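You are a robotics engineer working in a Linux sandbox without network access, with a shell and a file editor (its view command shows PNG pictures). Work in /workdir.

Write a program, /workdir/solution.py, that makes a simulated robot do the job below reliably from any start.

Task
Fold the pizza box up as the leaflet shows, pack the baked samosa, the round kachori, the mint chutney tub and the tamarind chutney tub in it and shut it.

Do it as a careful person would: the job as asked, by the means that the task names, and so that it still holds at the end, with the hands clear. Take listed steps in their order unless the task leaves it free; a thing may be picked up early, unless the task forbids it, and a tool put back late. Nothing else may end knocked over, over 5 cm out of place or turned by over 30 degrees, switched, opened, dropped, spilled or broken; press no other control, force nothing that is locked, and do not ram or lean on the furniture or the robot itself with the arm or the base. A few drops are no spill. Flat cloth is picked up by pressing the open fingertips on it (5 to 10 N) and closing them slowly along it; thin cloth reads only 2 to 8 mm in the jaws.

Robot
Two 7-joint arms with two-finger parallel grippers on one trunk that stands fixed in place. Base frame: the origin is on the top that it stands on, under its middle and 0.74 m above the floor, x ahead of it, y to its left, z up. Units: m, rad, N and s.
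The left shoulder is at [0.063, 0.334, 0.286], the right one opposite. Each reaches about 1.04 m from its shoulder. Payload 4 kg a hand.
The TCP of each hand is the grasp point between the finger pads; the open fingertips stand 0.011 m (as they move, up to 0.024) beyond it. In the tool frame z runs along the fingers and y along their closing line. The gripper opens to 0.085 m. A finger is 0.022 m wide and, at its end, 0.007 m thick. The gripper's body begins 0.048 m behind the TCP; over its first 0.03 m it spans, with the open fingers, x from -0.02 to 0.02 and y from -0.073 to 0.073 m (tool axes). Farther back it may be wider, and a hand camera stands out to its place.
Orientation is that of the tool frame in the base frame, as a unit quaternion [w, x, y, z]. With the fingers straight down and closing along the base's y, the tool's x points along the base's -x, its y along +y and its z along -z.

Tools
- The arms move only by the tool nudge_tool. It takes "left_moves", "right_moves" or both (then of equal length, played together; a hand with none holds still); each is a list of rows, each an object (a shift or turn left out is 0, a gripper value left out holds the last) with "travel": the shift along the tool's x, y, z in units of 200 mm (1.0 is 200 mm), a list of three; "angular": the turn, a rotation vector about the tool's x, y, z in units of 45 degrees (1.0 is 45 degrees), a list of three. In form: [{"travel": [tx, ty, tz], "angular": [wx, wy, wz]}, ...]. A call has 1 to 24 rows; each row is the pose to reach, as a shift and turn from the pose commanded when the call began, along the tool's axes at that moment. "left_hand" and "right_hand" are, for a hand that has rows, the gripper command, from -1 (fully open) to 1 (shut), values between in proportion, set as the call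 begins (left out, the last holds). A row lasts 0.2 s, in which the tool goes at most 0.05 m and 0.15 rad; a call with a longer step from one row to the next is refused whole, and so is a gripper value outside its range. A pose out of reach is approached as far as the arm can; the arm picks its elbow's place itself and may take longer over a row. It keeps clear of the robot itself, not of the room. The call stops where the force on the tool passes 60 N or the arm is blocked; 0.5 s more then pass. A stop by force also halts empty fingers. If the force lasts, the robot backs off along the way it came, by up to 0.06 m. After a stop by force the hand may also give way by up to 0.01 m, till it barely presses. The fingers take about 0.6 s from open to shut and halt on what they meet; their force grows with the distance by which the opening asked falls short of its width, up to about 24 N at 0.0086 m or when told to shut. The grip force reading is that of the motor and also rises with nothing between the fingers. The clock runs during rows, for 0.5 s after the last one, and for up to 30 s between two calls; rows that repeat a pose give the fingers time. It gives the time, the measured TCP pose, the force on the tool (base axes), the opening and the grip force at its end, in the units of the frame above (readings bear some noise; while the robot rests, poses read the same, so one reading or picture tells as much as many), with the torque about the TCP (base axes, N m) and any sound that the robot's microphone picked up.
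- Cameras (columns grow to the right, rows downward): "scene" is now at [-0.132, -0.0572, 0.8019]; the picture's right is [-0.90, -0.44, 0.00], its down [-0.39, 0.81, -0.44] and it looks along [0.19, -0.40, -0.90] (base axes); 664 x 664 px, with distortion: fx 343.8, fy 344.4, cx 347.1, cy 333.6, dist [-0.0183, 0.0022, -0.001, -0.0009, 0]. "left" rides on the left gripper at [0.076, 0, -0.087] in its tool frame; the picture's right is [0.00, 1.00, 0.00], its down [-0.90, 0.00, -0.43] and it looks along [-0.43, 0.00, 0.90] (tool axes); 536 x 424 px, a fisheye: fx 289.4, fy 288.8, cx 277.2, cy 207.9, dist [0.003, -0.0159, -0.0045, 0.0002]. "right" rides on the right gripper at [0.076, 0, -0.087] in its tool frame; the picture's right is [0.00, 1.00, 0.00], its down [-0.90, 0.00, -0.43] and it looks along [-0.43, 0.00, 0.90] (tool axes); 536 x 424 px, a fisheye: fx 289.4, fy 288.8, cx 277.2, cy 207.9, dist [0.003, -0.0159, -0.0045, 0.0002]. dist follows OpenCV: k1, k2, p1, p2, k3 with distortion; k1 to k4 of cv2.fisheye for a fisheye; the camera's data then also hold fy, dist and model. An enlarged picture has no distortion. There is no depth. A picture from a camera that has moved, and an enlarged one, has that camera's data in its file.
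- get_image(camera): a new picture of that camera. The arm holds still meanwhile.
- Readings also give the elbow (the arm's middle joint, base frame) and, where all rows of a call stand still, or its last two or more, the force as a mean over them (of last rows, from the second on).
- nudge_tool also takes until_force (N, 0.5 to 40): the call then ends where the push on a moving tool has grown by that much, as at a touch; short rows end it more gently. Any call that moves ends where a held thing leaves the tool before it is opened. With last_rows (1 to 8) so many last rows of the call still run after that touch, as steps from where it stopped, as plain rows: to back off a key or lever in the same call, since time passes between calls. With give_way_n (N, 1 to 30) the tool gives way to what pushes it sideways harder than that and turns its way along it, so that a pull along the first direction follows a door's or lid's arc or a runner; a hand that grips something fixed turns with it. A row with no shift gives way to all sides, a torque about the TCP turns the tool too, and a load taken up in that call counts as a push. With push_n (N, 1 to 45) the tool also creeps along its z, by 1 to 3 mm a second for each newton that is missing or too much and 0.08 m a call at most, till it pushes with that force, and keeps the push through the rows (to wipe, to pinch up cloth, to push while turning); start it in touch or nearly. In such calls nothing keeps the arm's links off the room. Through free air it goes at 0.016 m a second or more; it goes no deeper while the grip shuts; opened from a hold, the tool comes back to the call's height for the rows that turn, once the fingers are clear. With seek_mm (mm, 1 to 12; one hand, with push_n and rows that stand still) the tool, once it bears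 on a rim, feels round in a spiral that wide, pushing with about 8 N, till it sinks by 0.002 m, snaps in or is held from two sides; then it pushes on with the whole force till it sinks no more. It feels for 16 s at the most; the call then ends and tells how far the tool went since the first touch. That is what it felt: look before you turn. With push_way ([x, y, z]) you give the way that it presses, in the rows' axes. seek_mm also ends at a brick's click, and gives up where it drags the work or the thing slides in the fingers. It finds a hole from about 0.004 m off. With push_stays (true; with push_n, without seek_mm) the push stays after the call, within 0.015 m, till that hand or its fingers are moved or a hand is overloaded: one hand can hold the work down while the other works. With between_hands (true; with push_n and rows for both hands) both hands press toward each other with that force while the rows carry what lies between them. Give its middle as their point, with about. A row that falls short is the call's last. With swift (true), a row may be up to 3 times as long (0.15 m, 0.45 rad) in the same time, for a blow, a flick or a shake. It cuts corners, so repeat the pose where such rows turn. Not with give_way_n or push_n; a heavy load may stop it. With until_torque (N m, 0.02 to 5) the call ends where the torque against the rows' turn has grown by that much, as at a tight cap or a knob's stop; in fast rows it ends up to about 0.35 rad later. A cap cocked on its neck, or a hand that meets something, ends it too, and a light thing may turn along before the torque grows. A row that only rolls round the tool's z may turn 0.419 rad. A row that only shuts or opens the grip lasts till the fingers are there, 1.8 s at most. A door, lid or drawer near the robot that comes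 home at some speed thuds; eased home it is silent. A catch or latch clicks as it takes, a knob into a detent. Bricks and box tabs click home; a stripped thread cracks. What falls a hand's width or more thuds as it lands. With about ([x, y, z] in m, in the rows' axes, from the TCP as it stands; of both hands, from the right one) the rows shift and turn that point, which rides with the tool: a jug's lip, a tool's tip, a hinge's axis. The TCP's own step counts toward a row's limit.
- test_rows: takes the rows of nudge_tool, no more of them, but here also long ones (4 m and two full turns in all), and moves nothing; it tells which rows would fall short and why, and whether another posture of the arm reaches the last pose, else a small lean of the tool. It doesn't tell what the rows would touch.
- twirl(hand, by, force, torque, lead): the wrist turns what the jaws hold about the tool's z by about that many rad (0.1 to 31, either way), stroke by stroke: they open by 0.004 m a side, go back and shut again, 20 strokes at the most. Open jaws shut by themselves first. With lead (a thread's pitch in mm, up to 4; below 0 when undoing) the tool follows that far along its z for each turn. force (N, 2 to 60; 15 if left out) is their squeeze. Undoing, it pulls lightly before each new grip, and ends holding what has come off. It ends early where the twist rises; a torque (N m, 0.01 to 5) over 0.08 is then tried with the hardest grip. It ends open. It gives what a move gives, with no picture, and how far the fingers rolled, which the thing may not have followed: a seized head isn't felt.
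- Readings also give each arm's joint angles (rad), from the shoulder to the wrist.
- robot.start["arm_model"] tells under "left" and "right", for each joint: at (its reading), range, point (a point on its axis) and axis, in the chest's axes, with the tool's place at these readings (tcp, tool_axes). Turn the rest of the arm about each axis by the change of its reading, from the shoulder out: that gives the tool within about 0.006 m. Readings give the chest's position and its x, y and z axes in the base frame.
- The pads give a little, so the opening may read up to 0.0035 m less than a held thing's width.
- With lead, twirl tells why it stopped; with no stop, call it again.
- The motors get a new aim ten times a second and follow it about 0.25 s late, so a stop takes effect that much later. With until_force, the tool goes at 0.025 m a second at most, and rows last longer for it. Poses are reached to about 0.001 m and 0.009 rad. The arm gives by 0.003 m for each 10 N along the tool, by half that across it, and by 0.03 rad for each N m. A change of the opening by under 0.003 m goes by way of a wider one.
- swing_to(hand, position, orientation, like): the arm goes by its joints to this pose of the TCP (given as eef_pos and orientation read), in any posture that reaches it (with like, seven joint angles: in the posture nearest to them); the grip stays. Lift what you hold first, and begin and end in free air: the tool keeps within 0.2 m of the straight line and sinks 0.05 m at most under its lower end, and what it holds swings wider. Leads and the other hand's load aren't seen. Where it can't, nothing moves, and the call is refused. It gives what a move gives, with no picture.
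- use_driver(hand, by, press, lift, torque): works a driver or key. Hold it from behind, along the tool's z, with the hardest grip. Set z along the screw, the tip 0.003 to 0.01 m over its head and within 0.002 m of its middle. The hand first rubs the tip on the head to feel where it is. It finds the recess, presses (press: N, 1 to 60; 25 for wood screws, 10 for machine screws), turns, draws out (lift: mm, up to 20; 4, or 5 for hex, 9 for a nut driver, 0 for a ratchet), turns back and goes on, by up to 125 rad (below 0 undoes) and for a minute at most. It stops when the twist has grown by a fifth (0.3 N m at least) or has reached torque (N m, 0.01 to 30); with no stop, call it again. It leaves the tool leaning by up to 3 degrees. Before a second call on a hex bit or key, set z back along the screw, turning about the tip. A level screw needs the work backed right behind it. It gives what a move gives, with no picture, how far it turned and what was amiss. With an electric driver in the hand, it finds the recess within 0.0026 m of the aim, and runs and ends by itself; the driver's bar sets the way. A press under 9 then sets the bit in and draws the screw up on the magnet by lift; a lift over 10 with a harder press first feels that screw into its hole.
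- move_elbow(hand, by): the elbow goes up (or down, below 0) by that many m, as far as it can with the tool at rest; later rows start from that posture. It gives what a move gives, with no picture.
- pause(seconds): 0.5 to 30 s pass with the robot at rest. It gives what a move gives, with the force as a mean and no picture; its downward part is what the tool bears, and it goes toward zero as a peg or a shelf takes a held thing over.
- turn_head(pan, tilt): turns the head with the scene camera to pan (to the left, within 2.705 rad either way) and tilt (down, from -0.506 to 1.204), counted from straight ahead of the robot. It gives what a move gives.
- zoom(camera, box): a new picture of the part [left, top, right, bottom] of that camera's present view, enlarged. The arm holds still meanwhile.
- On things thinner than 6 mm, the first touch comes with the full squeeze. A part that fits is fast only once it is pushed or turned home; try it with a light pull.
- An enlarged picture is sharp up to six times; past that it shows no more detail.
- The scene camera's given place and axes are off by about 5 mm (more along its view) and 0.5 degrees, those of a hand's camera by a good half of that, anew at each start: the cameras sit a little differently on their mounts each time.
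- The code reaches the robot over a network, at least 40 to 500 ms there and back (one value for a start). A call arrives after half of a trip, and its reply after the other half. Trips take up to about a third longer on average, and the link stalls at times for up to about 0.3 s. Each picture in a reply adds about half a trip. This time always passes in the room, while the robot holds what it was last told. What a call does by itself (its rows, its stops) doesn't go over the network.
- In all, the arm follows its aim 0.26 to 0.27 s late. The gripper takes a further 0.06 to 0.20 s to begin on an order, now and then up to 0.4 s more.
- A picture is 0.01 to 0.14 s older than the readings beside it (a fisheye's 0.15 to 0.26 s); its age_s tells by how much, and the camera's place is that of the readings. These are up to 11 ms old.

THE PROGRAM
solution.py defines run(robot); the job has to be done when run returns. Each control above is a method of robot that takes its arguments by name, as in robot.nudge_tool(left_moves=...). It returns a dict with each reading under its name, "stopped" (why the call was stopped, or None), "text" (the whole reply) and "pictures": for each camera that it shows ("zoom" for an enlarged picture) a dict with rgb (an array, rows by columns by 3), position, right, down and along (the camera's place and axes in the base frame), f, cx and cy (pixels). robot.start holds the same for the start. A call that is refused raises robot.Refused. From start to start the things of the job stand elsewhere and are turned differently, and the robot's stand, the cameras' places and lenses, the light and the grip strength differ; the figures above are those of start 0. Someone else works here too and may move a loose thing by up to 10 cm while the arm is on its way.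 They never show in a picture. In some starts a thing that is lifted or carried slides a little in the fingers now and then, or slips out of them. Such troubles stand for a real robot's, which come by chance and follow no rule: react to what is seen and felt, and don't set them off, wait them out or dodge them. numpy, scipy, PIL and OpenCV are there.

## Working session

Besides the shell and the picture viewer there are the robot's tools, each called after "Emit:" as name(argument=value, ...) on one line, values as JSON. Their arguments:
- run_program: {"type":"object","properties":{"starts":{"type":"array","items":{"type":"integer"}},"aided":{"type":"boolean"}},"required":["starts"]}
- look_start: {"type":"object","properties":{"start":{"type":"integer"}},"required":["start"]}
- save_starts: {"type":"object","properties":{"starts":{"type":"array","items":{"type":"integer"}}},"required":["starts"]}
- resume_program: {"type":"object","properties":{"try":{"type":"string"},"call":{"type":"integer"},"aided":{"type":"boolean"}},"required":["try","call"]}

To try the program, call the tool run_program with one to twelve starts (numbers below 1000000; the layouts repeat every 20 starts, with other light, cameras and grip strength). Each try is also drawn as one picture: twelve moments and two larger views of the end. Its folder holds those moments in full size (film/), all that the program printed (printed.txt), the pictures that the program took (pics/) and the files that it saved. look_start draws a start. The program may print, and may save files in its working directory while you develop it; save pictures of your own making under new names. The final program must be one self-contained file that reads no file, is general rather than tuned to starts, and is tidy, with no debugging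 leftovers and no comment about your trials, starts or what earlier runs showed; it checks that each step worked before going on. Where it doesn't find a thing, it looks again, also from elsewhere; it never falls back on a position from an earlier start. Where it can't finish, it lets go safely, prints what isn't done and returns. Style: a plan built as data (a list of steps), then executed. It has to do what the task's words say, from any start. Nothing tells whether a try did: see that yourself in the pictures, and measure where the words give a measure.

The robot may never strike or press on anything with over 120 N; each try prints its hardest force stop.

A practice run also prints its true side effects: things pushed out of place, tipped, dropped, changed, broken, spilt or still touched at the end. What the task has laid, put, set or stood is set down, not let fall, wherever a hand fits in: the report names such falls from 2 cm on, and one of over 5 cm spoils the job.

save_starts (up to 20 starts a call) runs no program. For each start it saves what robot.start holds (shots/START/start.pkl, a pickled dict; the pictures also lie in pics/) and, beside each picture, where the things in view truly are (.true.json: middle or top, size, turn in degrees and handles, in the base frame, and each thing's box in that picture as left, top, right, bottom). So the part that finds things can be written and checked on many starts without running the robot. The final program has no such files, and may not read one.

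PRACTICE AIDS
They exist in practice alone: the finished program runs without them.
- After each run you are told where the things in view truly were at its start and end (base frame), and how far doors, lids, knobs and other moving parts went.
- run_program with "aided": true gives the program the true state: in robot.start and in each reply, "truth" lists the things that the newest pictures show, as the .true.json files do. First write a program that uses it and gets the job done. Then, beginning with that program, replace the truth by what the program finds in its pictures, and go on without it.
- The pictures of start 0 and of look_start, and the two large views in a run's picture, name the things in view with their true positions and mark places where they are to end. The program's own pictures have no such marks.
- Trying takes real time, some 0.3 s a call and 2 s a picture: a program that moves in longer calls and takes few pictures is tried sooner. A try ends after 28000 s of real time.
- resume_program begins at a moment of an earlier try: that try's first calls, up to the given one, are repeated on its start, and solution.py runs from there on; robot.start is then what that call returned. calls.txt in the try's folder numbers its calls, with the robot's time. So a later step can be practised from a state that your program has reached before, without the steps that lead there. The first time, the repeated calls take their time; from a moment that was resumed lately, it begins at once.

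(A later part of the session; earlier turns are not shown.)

```bash
cd /workdir; cat dev/src/60_job.py
```

```text
# ---------------------------------------------------------------- the hands at work

HOLD_FORCE = 44.0                # with which the holding hand presses the box on the counter


def back_face(crease, u, z, width, lean, stoop, flip):
    """The tool with the back of one finger facing a crease, its lowest corner u out and z up from it."""
    return (crease @ shift(u, 0, z) @ rx(lean) @ ry(-stoop)
            @ shift(width / 2 + PAD_THICK, PAD_HALF * np.sign(lean), tip_length(width)) @ rz(90 * flip) @ DOWN)


def poker(spot, lean, stoop, flip):
    """The shut tool with its narrow side facing along -x of the spot and its lowest corner on the spot."""
    return (spot @ rx(lean) @ ry(-stoop) @ shift(PAD_HALF, PAD_THICK * np.sign(lean), tip_length(0))
            @ rz(90 + 90 * flip) @ DOWN)


def hold_ways(box, spots):
    """Ways to press shut fingers on these spots (x, y): cost of the box's floor."""
    def path(spot, azimuth, tilt):
        pose = (box.pose @ shift(*spot, CARD) @ rz(azimuth) @ ry(tilt) @ DOWN
                @ shift(PAD_HALF, 0, -tip_length(0)))
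        return [raised(pose, 0.075), raised(pose, 0.012), pose]
    return ways(path, [spots, dict.fromkeys(range(0, 360, 30), 0), {15: 0, 27: 0.001, 37: 0.003, 46: 0.005, 55: 0.009}])


LEANS = {0: 0, 12: 0.004, -12: 0.004, 24: 0.012, -24: 0.012}
STOOPS = {0: 0, 9: 0.007, 18: 0.022}
FRONT_STRIP = ("front wall", "wall top", "inner wall")
BEHIND_FRONT = {(x, y): 0.04 * abs(x) for x in (-0.04, 0, 0.04) for y in (0, 0.025, 0.05)}
FLIPS = {1: 0, -1: 0}


class Job:
    """The steps of the job. Each one checks its own result and raises Failed if it went wrong."""

    def __init__(self, robot):
        self.rig = Rig(robot)
        self.scene = Scene(self.rig)
        self.planner = Planner(self.rig, self.scene)
        self.holder, self.way_off = None, []

    @property
    def box(self):
        return self.scene.box

    def travel(self, moves, widths):
        for hand, rows in moves:
            self.rig.go(hand, rows, widths.get(hand), stride=0.05)
            if norm((self.rig.pose(hand) - rows[-1])[:3, 3]) > 0.005:
                print("resync", hand, (self.rig.pose(hand) - rows[-1])[:3, 3])
                self.rig.aim[hand] = self.rig.pose(hand)
                self.rig.go(hand, rows[-1:])

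    def lift_elbow(self, hand):
        best = self.rig.arms[hand].elbow_up(self.rig.pose(hand))[0]
        if best[2] - self.rig.reading[hand + "_elbow"][2] > 0.02:
            self.rig.call("move_elbow", hand=hand, by=float(best[2] - self.rig.reading[hand + "_elbow"][2]))

    def let_go(self):
        if self.holder:
            hand, self.holder = self.holder, None
            self.rig.go(hand, self.way_off, stride=0.04)
            self.lift_elbow(hand)

    def press(self, hand, poses):
        """Land the holding hand on the box by way of these poses, and press straight down."""
        rig = self.rig
        rig.go(hand, list(poses[1:]) + [raised(poses[-1], -0.012)], stride=0.025)
        self.holder, self.way_off = hand, list(poses[::-1])
        if rig.force(hand)[2] < 3:
            raise Failed("the box was not felt under the holding hand")
        for _ in range(4):
            force = rig.force(hand)
            if force[2] > 0.9 * HOLD_FORCE:
                break
            self.way_off.insert(0, rig.aim[hand])
            give = (rig.pose(hand)[2, 3] - rig.aim[hand][2, 3]) / force[2]
            more = np.r_[force[:2] * HOLD_FORCE / max(force[2], 10) / STIFFNESS, (force[2] - HOLD_FORCE) * give]
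            rig.go(hand, [shift(*np.clip(more, -0.015, 0.015)) @ rig.aim[hand]], stride=0.008)

    def team_up(self, path, styles, width, spots, skip=(), holds=None, box=None):
        """One hand holds the box down and the other goes to the start of a path. Returns it and its style."""
        planner, work = self.planner, ways(path, styles)
        if self.holder:
            hand, other = OTHER[self.holder], planner.stance(self.holder)
            tip = place(inv(self.box.pose) @ other.pose, (0, 0, tip_length(0)))[:2]
            if min(norm(tip - spot) + 5 * cost for spot, cost in spots.items()) < 0.03:
                for choice in planner.rank(hand, work, width, skip, keep=8):
                    if choice.score > 0.03 and gaps(choice.balls, other.balls[None]).min() > 0.015:
                        found = planner.route(hand, planner.stance(hand), choice.way.poses, width, other.balls)
                        if found:
                            self.travel([(hand, found[0])], {hand: width})
                            return hand, choice.way.style
        self.let_go()
        for _, worker, holder in planner.pairs(work, width, holds or hold_ways(self.box, spots), skip, box)[:16]:
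            for moves, holding, aside in itertools.islice(planner.approach(holder.hand, holder.way.poses, 0.0), 2):
                found = planner.route(worker.hand, aside, worker.way.poses, width, holding.balls)
                if found:
                    self.travel(moves, {holder.hand: 0.0})
                    self.press(holder.hand, holder.way.poses)
                    self.scene.box = box or self.box
                    self.travel([(worker.hand, found[0])], {worker.hand: width})
                    return worker.hand, worker.way.style
        raise Failed("the hands have no room for this")

    def catch_edge(self, hand, finger, reach, push):
        """Slide a fingertip along the counter till it pushes on a panel's edge with about this force.

        Returns the edge's place, how far the aim lies beyond it, and the counter's height.
        """
        rig, down, lean = self.rig, -0.003, (push - 3) / STIFFNESS + 0.003
        outward = unit(finger(1, 0)[:3, 3] - finger(0, 0)[:3, 3])
        rig.go(hand, [finger(reach + 0.009, 0.004)] + [finger(reach + 0.009, down)] * 2, stride=0.03)
        down += np.clip((rig.force(hand)[2] - 4) / STIFFNESS, -0.0015, 0.001)
        for _ in range(4):
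            rig.go(hand, [finger(reach - lean, down)], stride=0.006)
            force = rig.force(hand) @ outward
            if force > 0.9 * push:
                break
            lean += min((1.1 * push - force) / STIFFNESS * 1.4, 0.006)
        else:
            raise Failed("the panel's edge was not felt")
        edge = reach + (rig.pose(hand) - finger(reach, 0))[:3, 3] @ outward
        self.note("caught", hand, edge, edge - reach + lean, down)
        return edge, edge - reach + lean, down

    def lift_edge(self, hand, finger, reach, push, scrub):
        """Lift a panel that lies flat to 65 degrees. finger(u, z) is the tool u out and z up from its crease.

        Friction on the edge lifts it at first, by the angle scrub. The panel then springs back to a
        little above the counter, and the fingertip takes it again, now from below its edge.
        """
        rig = self.rig
        outward = unit(finger(1, 0)[:3, 3] - finger(0, 0)[:3, 3])
        edge, lean, down = self.catch_edge(hand, finger, reach, push)

        def arc(inward, sink, angles):
            return [finger((edge - inward) * cos(a), max((edge - inward) * sin(a) - sink, down)) for a in angles]

        rig.go(hand, arc(lean, 0.002, scrub * np.array([0, 0.2, 0.45, 0.7, 1, 1, 0.65]))
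               + [finger(edge + 0.004, 0.3 * reach * sin(scrub)), finger(edge + 0.005, down)])
        self.note("scrubbed", hand)
        rig.go(hand, [finger(edge, down)] + arc(0.8 * lean, 0.0045, (0, 8, 14, 21)) + arc(0.5 * lean, 0.0045, (30, 41, 53, 65)))
        self.note("lifted", hand)
        if rig.force(hand) @ outward < 0.08 / reach:
            rig.go(hand, [raised(rig.aim[hand], 0.05)])
            raise Failed("its edge slipped off the finger")

    def bear_down(self, hand, force, seconds):
        """Press straight down with about this force for a while: a crease sets the more, the longer it is held."""
        for _ in range(4):
            missing = force - self.rig.force(hand)[2]
            if missing < 0.15 * force:
                break
            self.rig.go(hand, [raised(self.rig.aim[hand], -missing / 2900)], stride=0.005)
        self.rig.call("pause", seconds=seconds)

    def fold_side(self, name):
        """Raise a side wall and press it right over, so that it springs back to about upright."""
        rig, reach = self.rig, length_of(name)

        def finger(style, u, z):
            return poker(self.box.crease(name) @ shift(u, style[0], z), *style[1:])

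        def on_arc(style, angle, radius=0.041):
            return finger(style, radius * cos(angle) + 0.0015 * sin(angle), radius * sin(angle) - 0.0015 * cos(angle))

        def path(*style):
            return [finger(style, reach + 0.01, 0.08), finger(style, reach + 0.01, 0), on_arc(style, 90),
                    on_arc(style, 175), raised(on_arc(style, 90), 0.05)]

        along = {0: 0, 0.03: 0.006, -0.03: 0.006, 0.06: 0.015, -0.06: 0.015}
        away = -np.sign(PANELS[name].crease[0, 3])
        spots = {(away * x, y): 0.3 * abs(y) for x in (0.01, 0.04) for y in (-0.06, -0.03, 0, 0.03, 0.06)}
        ears = [name.replace("side", end + " ear") for end in ("front", "back")]
        hand, style = self.team_up(path, [along, LEANS, STOOPS, FLIPS], 0.0, spots, [name] + ears)
        self.lift_edge(hand, lambda u, z: finger(style, u, z), reach, 15, 32)
        rig.go(hand, [on_arc(style, a) for a in (78, 92, 106, 120, 134)]
               + [finger(style, -0.042, 0.022), finger(style, -0.049, 0.010)])
        self.bear_down(hand, 28, 7.5)
        self.note("pressed", hand)
        rig.go(hand, [finger(style, -0.046, 0.006), finger(style, -0.044, 0.018)], stride=0.015)
        rig.go(hand, [on_arc(style, a) for a in range(145, 60, -13)] + [finger(style, 0.03, 0.1)])
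        self.box.angles.update({name: 82.0, ears[0]: -35.0, ears[1]: -35.0})
        self.note("released", hand)

    def fold_ear(self, name):
        """Sweep an ear round almost to its side wall, so that it springs back to about square.

        The fingertip keeps low and turns with the ear: a higher push would tip the wall and jam the ear.
        """
        side, end = (1 if "right" in name else -1), (-1 if "front" in name else 1)

        def finger(style, angle, radius=0.038, z=0.007):
            (lean, inward), flip = style
            along, normal = np.array([-side * sin(angle), end * cos(angle), 0]), np.array([side * cos(angle), end * sin(angle), 0])
            turn = rx(-end * lean) @ ry(-side * inward) @ rz(side * end * np.clip(angle, -25, 140) + 90 + 90 * flip) @ DOWN
            depth, low = np.abs(np.array([normal, (0, 0, 1)]) @ turn[:3, :2]) @ (PAD_HALF, PAD_THICK)
            tip = (side * 0.0915, end * 0.0935, z + low) + radius * along + (depth + CARD / 2) * normal
            return self.box.pose @ shift(*tip) @ turn @ shift(z=-tip_length(0))

        def path(*style):
            return ([finger(style, -68, 0.05, 0.08), finger(style, -68, 0.05)]
                    + [finger(style, a) for a in (0, 60, 120, 162)] + [finger(style, 60, z=0.08)])

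        spots = {(x, -end * y): 0 for x in (-0.04, 0, 0.04) for y in (0, 0.03, 0.06)}
        leans = {(0, 0): 0.004, (10, 0): 0, (20, 0): 0, (30, 0): 0.004, (20, 10): 0.008, (30, 10): 0.008}
        hand, style = self.team_up(path, [leans, FLIPS], 0.0, spots, [name, PANELS[name].parent])
        self.rig.go(hand, [finger(style, -68, 0.05), finger(style, -50, 0.044)] + [finger(style, a) for a in range(-34, 163, 14)], stride=0.03)
        self.note("swept", hand)
        self.rig.go(hand, [finger(style, a) for a in range(146, 60, -14)] + [finger(style, 60, z=0.08)], stride=0.03)
        self.box.angles[name] = 84.0
        self.note("released", hand)

    def drag(self, goal, spot=(0, 0)):
        """Slide the box to another place with shut fingers pressed on its floor."""
        rig, start = self.rig, self.box.pose

        def tips(pose, style, z):
            return (pose @ shift(*spot, CARD + z) @ rz(style[0]) @ ry(style[1]) @ DOWN
                    @ shift(PAD_HALF * np.sign(style[1]), 0, -tip_length(0)))

        def path(*style):
            return [tips(start, style, 0.08), tips(start, style, 0), tips(goal, style, 0), tips(goal, style, 0.08)]

        self.let_go()
        options = ways(path, [dict.fromkeys(range(0, 360, 30), 0), {0: 0, 15: 0.002, -15: 0.002, 30: 0.006, -30: 0.006}])
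        hand, style = self.reach_for(options, 0.0, list(PANELS))
        rig.go(hand, [tips(start, style, 0.01), tips(start, style, -0.005), tips(start, style, -0.005)], stride=0.025)
        self.note("pressed", hand)
        rig.go(hand, line(tips(start, style, -0.005), tips(goal, style, -0.005), 0.012), stride=0.02)
        self.note("dragged", hand)
        rig.go(hand, [tips(goal, style, 0.004), tips(goal, style, 0.08)])
        self.box.pose = goal
        self.note("off", hand)

    def reach_for(self, options, width, skip=(), load=0.0):
        """Bring the better hand to the start of one of these ways. Returns the hand and the way's style."""
        choices = [choice for hand in HANDS for choice in self.planner.rank(hand, options, width, skip, keep=8)]
        for choice in sorted(choices, key=lambda choice: -choice.score):
            for moves, _, _ in self.planner.approach(choice.hand, choice.way.poses, width, load):
                self.travel(moves, {choice.hand: width})
                return choice.hand, choice.way.style
        raise Failed("no hand can get there")

    def on_inner_wall(self, angles, along):
        """The point (out, up) from the front crease that lies so far along the inner wall's outer face."""
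        box = self.box.folded(dict(zip(FRONT_STRIP, angles)))
        return place(inv(box.crease("front wall")) @ box.panels()["inner wall"], (along, 0, -CARD / 2))[::2]

    def roll_front(self):
        """Stand the front wall up and roll the inner wall down over the ears."""
        rig, reach = self.rig, 0.1067

        def finger(style, u, z):
            return poker(self.box.crease("front wall") @ shift(u, style[0], z), *style[1:])

        def path(*style):
            return [finger(style, *p) for p in ((reach + 0.01, 0.08), (reach + 0.01, 0), (0.06, 0.07), (-0.021, 0.09), (-0.059, 0.032), (-0.028, 0.014), (-0.04, 0.1))]

        spots = {(x, y): 0.04 * abs(x) for x in (-0.04, 0, 0.04) for y in (0.025, 0.05)}
        hand, style = self.team_up(path, [{0: 0}, LEANS, {0: 0}, FLIPS], 0.0, spots, FRONT_STRIP)
        self.lift_edge(hand, lambda u, z: finger(style, u, z), reach, 12, 24)
        rig.go(hand, [finger(style, u / 1000, z / 1000) for u, z in ((12, 90), (-20, 92), (-38, 82), (-44, 64), (-50, 46), (-68, 36))], stride=0.012)
        self.roll_home(hand, lambda u, z: finger(style, u, z))

    def roll_home(self, hand, finger):
        rig = self.rig
        rig.go(hand, [finger(u / 1000, z / 1000) for u, z in ((-56, 18), (-42, 5), (-35, 5))], stride=0.012)
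        self.note("floor", hand)
        for u, z in ((-26, 13), (-20, 17), (-14, 20), (-8, 22), (-2, 23), (4, 23)):
            rig.go(hand, [finger(u / 1000, z / 1000)], stride=0.004)
            clicked = rig.heard
            self.note(f"{u} {z}", hand)
            if clicked or norm(rig.force(hand)) > 42:
                break
        rig.go(hand, [finger(-0.025, 0.014), finger(-0.05, 0.03)], stride=0.012)
        self.note("back", hand)
        rig.go(hand, [finger(-0.06, 0.07), finger(-0.04, 0.12)])
        self.box.angles.update(dict.fromkeys(FRONT_STRIP, 90.0))
        self.note("released", hand)

    def carry_box(self, goal):
        """Slide the box to another place by one of its side walls."""
        rig, start, width = self.rig, self.box.pose, 0.04

        def jaws(pose, style, z=0.022):
            return (pose @ shift(style[0] * 0.095, 0, z) @ rx(style[1]) @ shift(z=tip_length(0)) @ rz(90 * style[2]) @ DOWN)

        def path(*style):
            return [jaws(start, style, 0.08), jaws(start, style), jaws(goal, style), jaws(goal, style, 0.08)]

        self.let_go()
        hand, style = self.reach_for(ways(path, [{s: 0 for s, n in ((1, 'right side'), (-1, 'left side')) if self.box.angles[n] > 60}, LEANS, FLIPS]), width, list(PANELS))
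        rig.go(hand, [jaws(start, style)], stride=0.03)
        rig.go(hand, [jaws(start, style)], width=0.0)
        rig.go(hand, [jaws(goal, style)], stride=0.02)
        rig.go(hand, [jaws(goal, style)], width=width)
        rig.go(hand, [jaws(goal, style, 0.08)])
        self.box.pose = goal
        self.note("carried", hand)

    def raise_lid(self):
        """Stand the back wall and the lid up; they spring back about half way."""
        rig, reach = self.rig, 0.2768

        def finger(style, u, z):
            return poker(self.box.crease("back wall") @ shift(u, style[0], z), *style[1:])

        def on_arc(style, angle, inward):
            return finger(style, (reach - inward) * cos(angle), (reach - inward) * sin(angle) - 0.004)

        def path(*style):
            return [finger(style, reach + 0.01, 0.08), finger(style, reach + 0.01, 0), on_arc(style, 45, 0),
                    on_arc(style, 103, 0.02), finger(style, 0.22, 0.26)]

        spots = {(x, y): 0.04 * abs(x) for x in (-0.04, 0, 0.04) for y in (-0.04, -0.01)}
        hand, style = self.team_up(path, [{0: 0, 0.04: 0.004, -0.04: 0.004}, LEANS, STOOPS, FLIPS], 0.0, spots, ["flap", "lid"])
        edge, _, down = self.catch_edge(hand, lambda u, z: finger(style, u, z), reach, 8)
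        rig.go(hand, [finger(style, edge - 0.005, down)] + [on_arc(style, a, reach - edge + 0.005 + 0.00017 * a) for a in (2, 5, 10, 17, 25, 33, 42)])
        self.note("lifting", hand)
        rig.go(hand, [on_arc(style, a, 0.02) for a in (52, 62, 72, 82, 92, 99, 104)])
        self.note("up", hand)
        rig.go(hand, [on_arc(style, a, 0.02) for a in (96, 86, 76, 66, 56, 48, 42)] + [finger(style, 0.23, 0.19), finger(style, 0.23, 0.26)])
        self.box.angles["back wall"] = 42.0
        self.note("released", hand)

    def rocked(self):
        """The box as it stands when its lid is pressed flat on the counter."""
        hinge = self.box.crease("back wall")
        return Box(hinge @ ry(self.box.angles["back wall"] + self.box.angles["lid"]) @ inv(hinge) @ self.box.pose, self.box.angles)

    def fold_on_lid(self, name, most):
        """Press the lid flat and fold a wing or the flap over to the angle most."""
        rig, reach = self.rig, length_of(name)
        flat = self.box if self.holder and self.box.pose[2, 2] < 0.99 else self.rocked()
        hinge, slope = self.box.crease("back wall"), self.box.angles["back wall"] + self.box.angles["lid"]

        def finger(style, u, z):
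            crease = flat.crease(name)
            return poker(shift(*crease[:2, 3], CARD / 2) @ rz(heading(crease)) @ shift(u, style[0], z), *style[1:])

        def on_arc(style, angle, radius=reach - 0.008):
            return finger(style, radius * cos(angle) + 0.0015 * sin(angle), radius * sin(angle) - 0.0015 * cos(angle))

        def path(*style):
            return [finger(style, reach + 0.01, 0.08), finger(style, reach + 0.01, 0), on_arc(style, 90),
                    on_arc(style, most), raised(on_arc(style, 90), 0.05)]

        def hold(spot, azimuth, tilt):
            turn = rz(azimuth) @ ry(tilt) @ DOWN @ shift(PAD_HALF, 0, -tip_length(0))
            return [shift(*place(hinge @ ry(-a), (spot[1], spot[0], CARD / 2))) @ turn
                    for a in np.linspace(slope + 25, 0, 8)]

        spots = {(0, 0.135): 0, (0.015, 0.135): 0.001, (-0.015, 0.135): 0.001}
        holds = ways(hold, [spots, dict.fromkeys(range(0, 360, 30), 0), {15: 0, 27: 0.001, 37: 0.003, 46: 0.005}])
        side = {"left wing": -1, "right wing": 1, "flap": 0}[name]
        along = {side * y: abs(y + 0.01) * 0.2 for y in (0.01, -0.01, -0.035)}
        keep = {tuple(place(inv(self.box.pose) @ self.rig.pose(self.holder), (0, 0, tip_length(0)))[:2]): 0} if flat is self.box else {(9, 9): 0}
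        hand, style = self.team_up(path, [along, LEANS, STOOPS, FLIPS], 0.0, keep, [name, "lid"], holds, flat)
        self.note("rocked", hand)
        self.lift_edge(hand, lambda u, z: finger(style, u, z), reach, 15, 32)
        rig.go(hand, [on_arc(style, a) for a in list(np.arange(78, most, 14)) + [most]])
        if most > 160:
            self.bear_down(hand, 14, 3)
        self.note("crushed", hand)
        rig.go(hand, [on_arc(style, a) for a in np.arange(most - 14, 0.36 * most, -13)] + [finger(style, 0.045, 0.05), finger(style, 0.045, 0.1)])
        self.box.angles[name] = 0.52 * min(most, 172)
        self.note("released", hand)

    def move_item(self, name, spot):
        """Experiment: pick a snack up and set it down on a spot (a pose)."""
        rig, item = self.rig, TRUTH[name]
        start = shift(*item["centre"][:2]) @ rz(item["yaw"])
        yaws = {90: 0, 270: 0} if "samosa" in name else dict.fromkeys(range(0, 360, 30), 0)

        def jaws(pose, yaw, tilt, z=0.0):
            return pose @ shift(z=0.027 + z) @ rz(yaw) @ ry(tilt) @ DOWN

        def path(yaw, tilt):
            return [jaws(start, yaw, tilt, 0.09), jaws(start, yaw, tilt), jaws(start, yaw, tilt, 0.12)]

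        self.let_go()
        self.scene.pts = np.array([p for p in self.scene.pts if norm(p - item["centre"]) > 0.01])
        hand, (yaw, tilt) = self.reach_for(ways(path, [yaws, {0: 0, 15: 0.01, -15: 0.01}]), OPEN)
        rig.go(hand, [jaws(start, yaw, tilt)], stride=0.03)
        rig.go(hand, [jaws(start, yaw, tilt)], width=0.0)
        held = rig.opening(hand)
        rig.go(hand, [jaws(start, yaw, tilt, 0.12)], stride=0.03)
        self.note("lifted", hand, held)
        options = ways(lambda flip: [jaws(spot, flip, tilt, 0.1), jaws(spot, flip, tilt), jaws(spot, flip, tilt, 0.09)], [{0: 0, 180: 0}])
        for choice in self.planner.rank(hand, options, held, list(PANELS)):
            for moves, _, _ in self.planner.approach(hand, choice.way.poses, held, 0.03):
                self.travel(moves, {})
                rig.go(hand, [choice.way.poses[1]], stride=0.025)
                self.note("down", hand)
                rig.go(hand, [choice.way.poses[1]], width=held + 0.014)
                rig.go(hand, [choice.way.poses[2]], stride=0.03)
                self.note("placed", hand, place(inv(self.box.pose), TRUTH[name]["centre"]))
                return
        raise Failed("no way to the box")

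    def shut(self):
        """One hand swings the lid over and presses it down; the other tucks the flap in."""
        rig, planner, box = self.rig, self.planner, self.box

        def behind(style, angle, radius, below=0.0):
            """The pushing finger on the lid's back, this far from its hinge."""
            wall = min(90, angle, 50 + (angle - 50) * 0.68)
            lid = box.folded({"back wall": wall, "lid": angle - wall}).panels()["lid"]
            below -= 2 * PAD_HALF * max(0, sin(angle - 180 - style[1]))
            spot = shift(*place(lid, (radius, 0, -CARD / 2)) - (0, 0, below)) @ rz(heading(box.pose) + 90)
            return poker(spot, *style)

        def before(style, y, z):
            return poker(box.pose @ shift(0, y, z - 2 * PAD_HALF * sin(style[1])) @ rz(-90), *style)

        def hinge(angle):
            return 0.095 + length_of("lid") * cos(angle)

        def swing(*style):
            return [behind(style, 24, 0.1826, -0.07)] + [behind(style, a, 0.1826, 0.018) for a in (24, 60, 88)] + [behind(style, 130, 0.125), behind(style, 180, 0.1)]

        def guide(*style):
            return [before(style, -0.115, 0.11), before(style, -0.1, 0.025), before(style, -0.14, 0.085), before(style, -0.068, 0.059)]

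        self.let_go()
        skip = ["back wall", "lid", "flap", "left wing", "right wing"]
        backs, fronts = ways(swing, [LEANS, {0: 0, -10: 0.004}, FLIPS]), ways(guide, [LEANS, {-10: 0, -20: 0.004}, FLIPS])
        pairs = [(b.score + f.score + min(gaps(b.balls[-2:], f.balls).min(), ROOMY), b, f) for hand in HANDS
                 for b in planner.rank(hand, backs, 0.0, skip) for f in planner.rank(OTHER[hand], fronts, 0.0, skip)
                 if gaps(b.balls[-2:], f.balls).min() > 0.012]
        for _, back, front in sorted(pairs, key=lambda pair: -pair[0]):
            for moves, there, aside in itertools.islice(planner.approach(front.hand, front.way.poses[:2], 0.0), 2):
                found = planner.route(back.hand, aside, back.way.poses, 0.0, there.balls)
                if found:
                    break
            else:
                continue
            break
        else:
            raise Failed("the hands have no room for this")
        b, f = back.way.style, front.way.style
        print("  shut", back.hand, b, f)
        self.travel(moves, {front.hand: 0.0})
        rig.go(front.hand, [before(f, -0.115, 0.025), before(f, -0.1, 0.025)], stride=0.025)
        self.travel([(back.hand, found[0])], {back.hand: 0.0})
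        rig.go(back.hand, [behind(b, a, 0.1826, 0.018) for a in (24, 36, 48, 58, 68, 78, 88)]
               + [behind(b, a, r) for a, r in ((98, 0.16), (108, 0.148), (118, 0.135))], stride=0.025)
        self.note("upright", front.hand)
        rig.go(front.hand, [before(f, -0.125, 0.03), before(f, -0.14, 0.085)], stride=0.025)
        rig.go(back.hand, [behind(b, a, r) for a, r in ((128, 0.125), (138, 0.116), (148, 0.108), (160, 0.1))], stride=0.02)
        self.note("down", back.hand)
        rig.go(front.hand, [before(f, -0.112, 0.077), before(f, -0.098, 0.065), before(f, hinge(160) + 0.008, 0.059)], stride=0.012)
        self.note("tucked", front.hand)
        for angle, over in ((166, 0.008), (171, 0.007), (176, 0.003)):
            rig.go(front.hand, [before(f, hinge(angle) + over, 0.059)], stride=0.006)
            rig.go(back.hand, [behind(b, angle, 0.1)], stride=0.006)
            self.note(str(angle), back.hand)
        rig.go(front.hand, [before(f, -0.115, 0.062), before(f, -0.125, 0.12)], stride=0.02)
        rig.go(back.hand, [behind(b, 180, 0.1)], stride=0.006)
        self.bear_down(back.hand, 14, 3)
        self.note("pressed", back.hand)
        rig.go(back.hand, [behind(b, 180, 0.1, -0.01), behind(b, 180, 0.1, -0.1)], stride=0.02)
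        self.note("shut", back.hand)
```

```bash
cd /workdir; cat dev/aid.py dev/truescene.py dev/x.sh dev/e8.py dev/e10.py dev/fake.py; cat dev/t17.py
```

```text
# ---------------------------------------------------------------- development only
import time
np.set_printoptions(precision=4, suppress=True, linewidth=220)
SHORT = {"left lid wing": "left wing", "right lid wing": "right wing", "lid flap": "flap"}
TRUTH = {}


def absorb(reply):
    for thing in reply.get("truth") or []:
        TRUTH[thing["name"]] = thing


def true_box():
    b = TRUTH["pizza box"]
    return Box(shift(*b["centre"][:2]) @ rz(b["yaw"]),
               {SHORT.get(n[10:], n[10:]): t["now"] for n, t in TRUTH.items() if n.startswith("pizza box ") and "now" in t})


def brief(name):
    return "".join(word[0] for word in name.split())


def note(self, tag, hand=None, *extra):
    if hand:
        absorb(self.rig.robot.get_image(camera=hand))
    b, t = true_box(), TRUTH["pizza box"]
    text = " ".join(f"{brief(n)}={a:.0f}" for n, a in b.angles.items() if abs(a) > 1.5)
    off = inv(shift(*self.box.pose[:2, 3]) @ rz(heading(self.box.pose))) @ b.pose
    line_ = f"{self.rig.reading['time_s']:.0f}s {tag}: {text} | off {off[:2,3]*1000} {heading(off):.1f} tilt {t['tilt']}"
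    if hand:
        line_ += f" F {(b.pose[:3,:3].T @ self.rig.force(hand)).round(1)} H {self.rig.force(OTHER[hand])[2]} w {self.rig.opening(hand)}"
    print(line_, *[np.round(e, 4) for e in extra], self.rig.heard)
    self.rig.heard = ""


Job.note = note
_team = Job.team_up


def team(self, *a, **k):
    t0 = time.process_time()
    r = _team(self, *a, **k)
    p = inv(self.box.pose) @ self.rig.pose(self.holder)
    print("  team", r, "holder", place(p, (0, 0, 0.024)).round(3), (-p[:3, 2]).round(2), "cpu %.1f" % (time.process_time() - t0))
    return r


Job.team_up = team
_call = Rig.call
COUNT = [0]


def call(self, tool, **k):
    t0 = time.time()
    r = _call(self, tool, **k)
    hand = k.get("hand") or ("left" if "left_moves" in k else "right")
    B = true_box().pose if "pizza box" in TRUTH else np.eye(4)
    p = inv(B) @ self.pose(hand)
    with open("log.txt", "a") as f:
        print(f"{self.reading['time_s']:.1f} rt{time.time()-t0:.1f} {tool[:5]} {hand[0]} n{len(k.get(hand+'_moves',[]))} {k.get('until_force','')}",
              "tip", (1000 * place(p, (0, 0, tip_length(self.opening(hand))))).round(1), "F", (B[:3, :3].T @ self.force(hand)).round(1),
              "O", (B[:3, :3].T @ self.force(OTHER[hand])).round(1), "w", self.opening(hand), "q", self.joints(hand).round(2), (r or "")[:70], file=f)
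        extra = [l for l in self.reading["text"].splitlines() if not l.startswith(("left_", "right_", "time_s", "chest", "head"))]
        extra = [l for l in extra if "joints allow" not in l]
        if extra: print("      ", " / ".join(extra)[:400], file=f)
    return r


Rig.call = call

ARM_MODEL = {'left': {'at': [0.47909, 0.54873, 1.05086, 1.37811, -0.47194, 1.47952, -2.59391], 'range': [[-3.05433, 3.05433], [-2.19911, 2.19911], [-3.05433, 3.05433], [0.03491, 2.53073], [-3.05433, 3.05433], [-2.04204, 2.04204], [-3.05433, 3.05433]], 'point': [[0.06, 0.33, -0.1283], [0.0625, 0.3348, 0.0], [0.1628, 0.2899, 0.1795], [0.2629, 0.2343, 0.3562], [0.4429, 0.3373, 0.3343], [0.5331, 0.3921, 0.3247], [0.5332, 0.3919, 0.1572]], 'axis': [[0.0, 0.0, -1.0], [0.4609, 0.8875, 0.0], [0.4628, -0.2404, 0.8532], [-0.4282, 0.7822, 0.4526], [0.8504, 0.5182, -0.0909], [-0.5203, 0.854, -0.0002], [0.0004, 0.0, -1.0]], 'slides': [False, False, False, False, False, False, False], 'tcp': [0.5333, 0.3919, 0.0152], 'tool_axes': [[-1.0, 0.0004, -0.0004], [0.0004, 1.0, 0.0], [0.0004, 0.0, -1.0]]}, 'right': {'at': [0.74613, 0.37001, -0.05742, 1.53135, 0.02147, 1.24058, 2.3349], 'range': [[-3.05433, 3.05433], [-2.19911, 2.19911], [-3.05433, 3.05433], [0.03491, 2.53073], [-3.05433, 3.05433], [-2.04204, 2.04204], [-3.05433, 3.05433]], 'point': [[0.06, -0.33, -0.1283], [0.0636, -0.3339, 0.0], [0.1238, -0.287, 0.1962], [0.1751, -0.2309, 0.3925], [0.307, -0.0841, 0.3251], [0.3762, -0.0116, 0.2908], [0.3761, -0.0114, 0.1233]], 'axis': [[0.0, 0.0, 1.0], [-0.6788, 0.7343, 0.0], [-0.2655, -0.2454, -0.9323], [-0.7169, 0.6969, 0.0207], [-0.6546, -0.6831, 0.324], [-0.7219, 0.692, 0.0003], [0.0001, -0.0004, 1.0]], 'slides': [False, False, False, False, False, False, False], 'tcp': [0.3761, -0.0114, -0.0188], 'tool_axes':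 [[-1.0, 0.0002, 0.0001], [0.0002, 1.0, 0.0004], [-0.0001, 0.0004, -1.0]]}}
_init = Rig.__init__


def init(self, robot):
    if "arm_model" not in robot.start:
        robot.start["arm_model"] = ARM_MODEL
        print("resumed")
    _init(self, robot)
    self.width = {hand: min(OPEN, self.opening(hand)) for hand in HANDS}


Rig.__init__ = init


class Scene:
    def __init__(self, rig):
        absorb(rig.robot.start)
        for cam in ("scene", "left", "right"):
            if len(TRUTH) < 99: absorb(rig.robot.get_image(camera=cam))
        self.box = true_box()
        pts = [t["centre"] for n, t in TRUTH.items() if not n.startswith("pizza box") and "centre" in t and t["size"][0] < 0.1]
        self.pts = np.array(pts + [(9, 9, 9)])

    def distance(self, points, skip=()):
        return norm(points[..., None, :] - self.pts, axis=-1).min(-1) - 0.033
#!/bin/bash
# dev/x.sh files... : experiment build
cd /workdir; cat dev/src/[0-6]*.py "$@" > solution.py; python3 -m py_compile solution.py


def run(robot):
    job = Job(robot)
    def do(f, *a):
        print("--", f.__name__, *[x for x in a if isinstance(x, str)])
        f(*a)
        job.scene.box = true_box()
    try:
        do(job.drag, shift(0.347, -0.237) @ rz(heading(job.box.pose)))
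        for n in ("right side", "left side"):
            do(job.fold_side, n)
        do(job.carry_box, shift(0.344, -0.237))
        for n in ("right back ear", "left back ear", "left front ear", "right front ear"):
            do(job.fold_ear, n)
        do(job.roll_front)
    except Failed as e:
        print("FAILED", e)
    job.let_go()
    job.note("end", "right")


def run(robot):
    job = Job(robot)
    def do(f, *a):
        print("--", f.__name__, *[x for x in a if isinstance(x, str)])
        f(*a)
        job.scene.box = true_box()
    try:
        if "resume":
            rig = job.rig
            job.holder, job.way_off = "left", []
            tool = inv(job.box.pose) @ rig.pose("right")
            flip = 1 if tool[1, 0] * (inv(job.box.pose) @ poker(job.box.crease("front wall"), 0, 0, 1))[1, 0] > 0 else -1
            job.roll_home("right", lambda u, z: poker(job.box.crease("front wall") @ shift(u, 0, z), 0, 0, flip))
            rig.move("left", [raised(rig.aim["left"], 0.1)]); rig.aim["left"] = rig.pose("left"); job.holder = None
            job.note("free", "right"); job.scene.box = true_box()
            if job.box.angles["front wall"] < 80: return
        do(job.carry_box, shift(0.344, -0.26))
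        do(job.raise_lid)
        for n, most in (("right wing", 168), ("left wing", 168), ("flap", 110)):
            job.let_go()
            job.note("unrocked", "left"); job.scene.box = true_box()
            job.fold_on_lid(n, most)
        job.let_go()
        job.note("unrocked", "left"); job.scene.box = true_box()
        for n, x, y in (("baked samosa", -1, 1), ("round kachori", 1, -1), ("mint chutney tub", 1, 1), ("tamarind chutney tub", -1, -1)):
            try: do(job.move_item, n, job.box.pose @ shift(0.035 * x, 0.035 * y, CARD) @ rz(45 * x * y))
            except Failed as e: print("FAILED", e)
        do(job.shut)
    except Failed as e:
        print("FAILED", e)
    job.let_go()
    job.note("end", "right")
# kinematic stand-in for the robot: checks code paths and planning without the simulator
import pickle, json, glob, sys, re
import numpy as np
class Fake:
    class Refused(Exception): pass
    def __init__(s, S, start):
        s.S=S; s.start=pickle.load(open(f'/workdir/shots/{start}/start.pkl','rb')); s.r=dict(s.start); s.rows=0
        s.truth=[t for f in glob.glob(f'/workdir/shots/{start}/pics/*.true.json') for t in json.load(open(f))['things']]
        s.start['truth']=s.truth; s.rig=S['Rig'](s); s.aim=dict(s.rig.aim); s.q={h:s.rig.joints(h) for h in S['HANDS']}
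        for h in s.q: s.set(h,s.aim[h])
        s.start=dict(s.r,truth=s.truth)
    def set(s,h,P):
        S=s.S;arm=s.rig.arms[h]
        q,e,m=arm.follow(s.q[h],np.array([[P,P]]));s.q[h]=q[0,-1];s.aim[h]=P
        if m[0,-1]>0.006: print('   fake: miss',h,m[0,-1].round(3),s.q[h].round(2))
        x,y,z,w=S['Rotation'].from_matrix(P[:3,:3]).as_quat()
        s.r.update({h+'_eef_pos':list(P[:3,3]),h+'_orientation':[w,x,y,z],h+'_joint angles':list(s.q[h]),h+'_elbow':list(e[0,-1])})
    def nudge_tool(s,**k):
        S=s.S;stopped=None
        for h in S['HANDS']:
            rows=k.get(h+'_moves')
            if not rows: continue
            assert len(rows)<=24
            A=s.aim[h];last=A
            if 'until_force' in k: rows=rows[:max(1,int(len(rows)*0.55))];stopped="changed by as much as was asked; row's line"
            for r in rows:
                P=A@S['frame'](S['turn_of'](np.array(r['angular'])*np.pi/4),np.array(r['travel'])*0.2)
                D=np.linalg.inv(last)@P
                assert np.linalg.norm(D[:3,3])<=0.0501 and np.linalg.norm(S['vector_of'](D[:3,:3]))<=0.1501,(D,)
                s.set(h,P);last=P;s.r['time_s']+=0.2
            s.r[h+'_ft_force']=[0,0,30.]
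        s.r['time_s']+=0.8
        return dict(s.r,stopped=stopped,text='')
    def move_elbow(s,hand,by):
        arm=s.rig.arms[hand];P=s.aim[hand];q=s.q[hand]
        for i in range(60):
            pose,pts,ax=arm.forward(q[None]);J=np.concatenate([np.cross(ax[0],pose[0,:3,3]-pts[0]),ax[0]],1).T
            n=np.linalg.svd(J)[2][-1];dz=np.cross(ax[0,:3],pts[0,3]-pts[0,:3])[:,2]@n[:3]
            q=arm.follow(q+np.clip(dz*3,-0.05,0.05)*n,np.array([[P]]))[0][0,0]
        s.q[hand]=q;s.set(hand,P);s.r['time_s']+=2
        return dict(s.r,stopped=None,text='')
    def pause(s,seconds): return dict(s.r,stopped=None,text='')
    def get_image(s,camera): return dict(truth=s.truth,pictures={camera:s.start['pictures'][camera]})
if __name__=='__main__':
    src=open('/workdir/solution.py').read().replace('job.scene.box = true_box()','pass').replace('force > 0.9 * push','True').replace('< 0.08 / reach','< -99')
    S={};exec(src,S)
    S['Job'].note=lambda *a:None
    for st in sys.argv[1:]:
        S['TRUTH'].clear();f=Fake(S,st);print('start',st)
        try: S['run'](f)
        except S['Failed'] as e: print('FAILED',e)
        print('time',f.r['time_s'])
from t13 import *
C=B0.crease("back wall")
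def f(u,z): return poker(C@shift(u,0,z))
def edge(bw,l): return place(inv(C)@B0.folded({"back wall":bw,"lid":l}).panels()["flap"],(.043,0,0))[::2]
def run(seed,show=False,l0=9,over=.002,lam=27):
    r=np.random.default_rng(seed); o=r.normal(0,.0012,2)*(1,.5); l0=l0+r.uniform(-3,3)
    s=start(bw=0,lid=l0+3,fl=0,wing=0,mass=0,fixed=True,mu=.65,pad_mu=r.uniform(.55,.75),err=.001,seed=seed)
    s.put("right",f(.29,.001),0); s.go("right",[f(.29,.001)]); h=edge(0,s.angles["lid"])[1]
    F=lambda bw,l,ov=over,sink=.03:(lambda e,a:f(e[0]-ov*np.cos(a)+o[0],max(e[1]-ov*np.sin(a)-sink,.001)+o[1]))(edge(bw,l),np.arctan2(*edge(bw,l)[::-1]))
    for st in ((0,8),(0,14),(2,20),(6,25),(14,lam),(25,lam),(38,lam),(50,lam),(62,lam)):
        s.go("right",[F(*st)],stride=.03,after=.02)
        if show: N(s,st)
    for bw in (74,86):
        p=place(inv(C)@B0.folded({"back wall":bw,"lid":lam}).panels()["lid"],(.195,0,-.0015))[::2]+o
        s.go("right",[f(*p)],stride=.03,after=.1)
        if show: N(s,bw)
    a=s.angles; s.put("right",f(.4,.4),0); s.go("right",[f(.4,.4)],after=1.5); b=s.angles
    return "%2.0f/%2.0f>%2.0f/%2.0f"%(a["back wall"],a["lid"],b["back wall"],b["lid"])
run(0,True)
for k in (dict(),dict(over=0),dict(over=.004),dict(over=.002,lam=20)): print(k,*[run(i,**k) for i in range(10)])
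```

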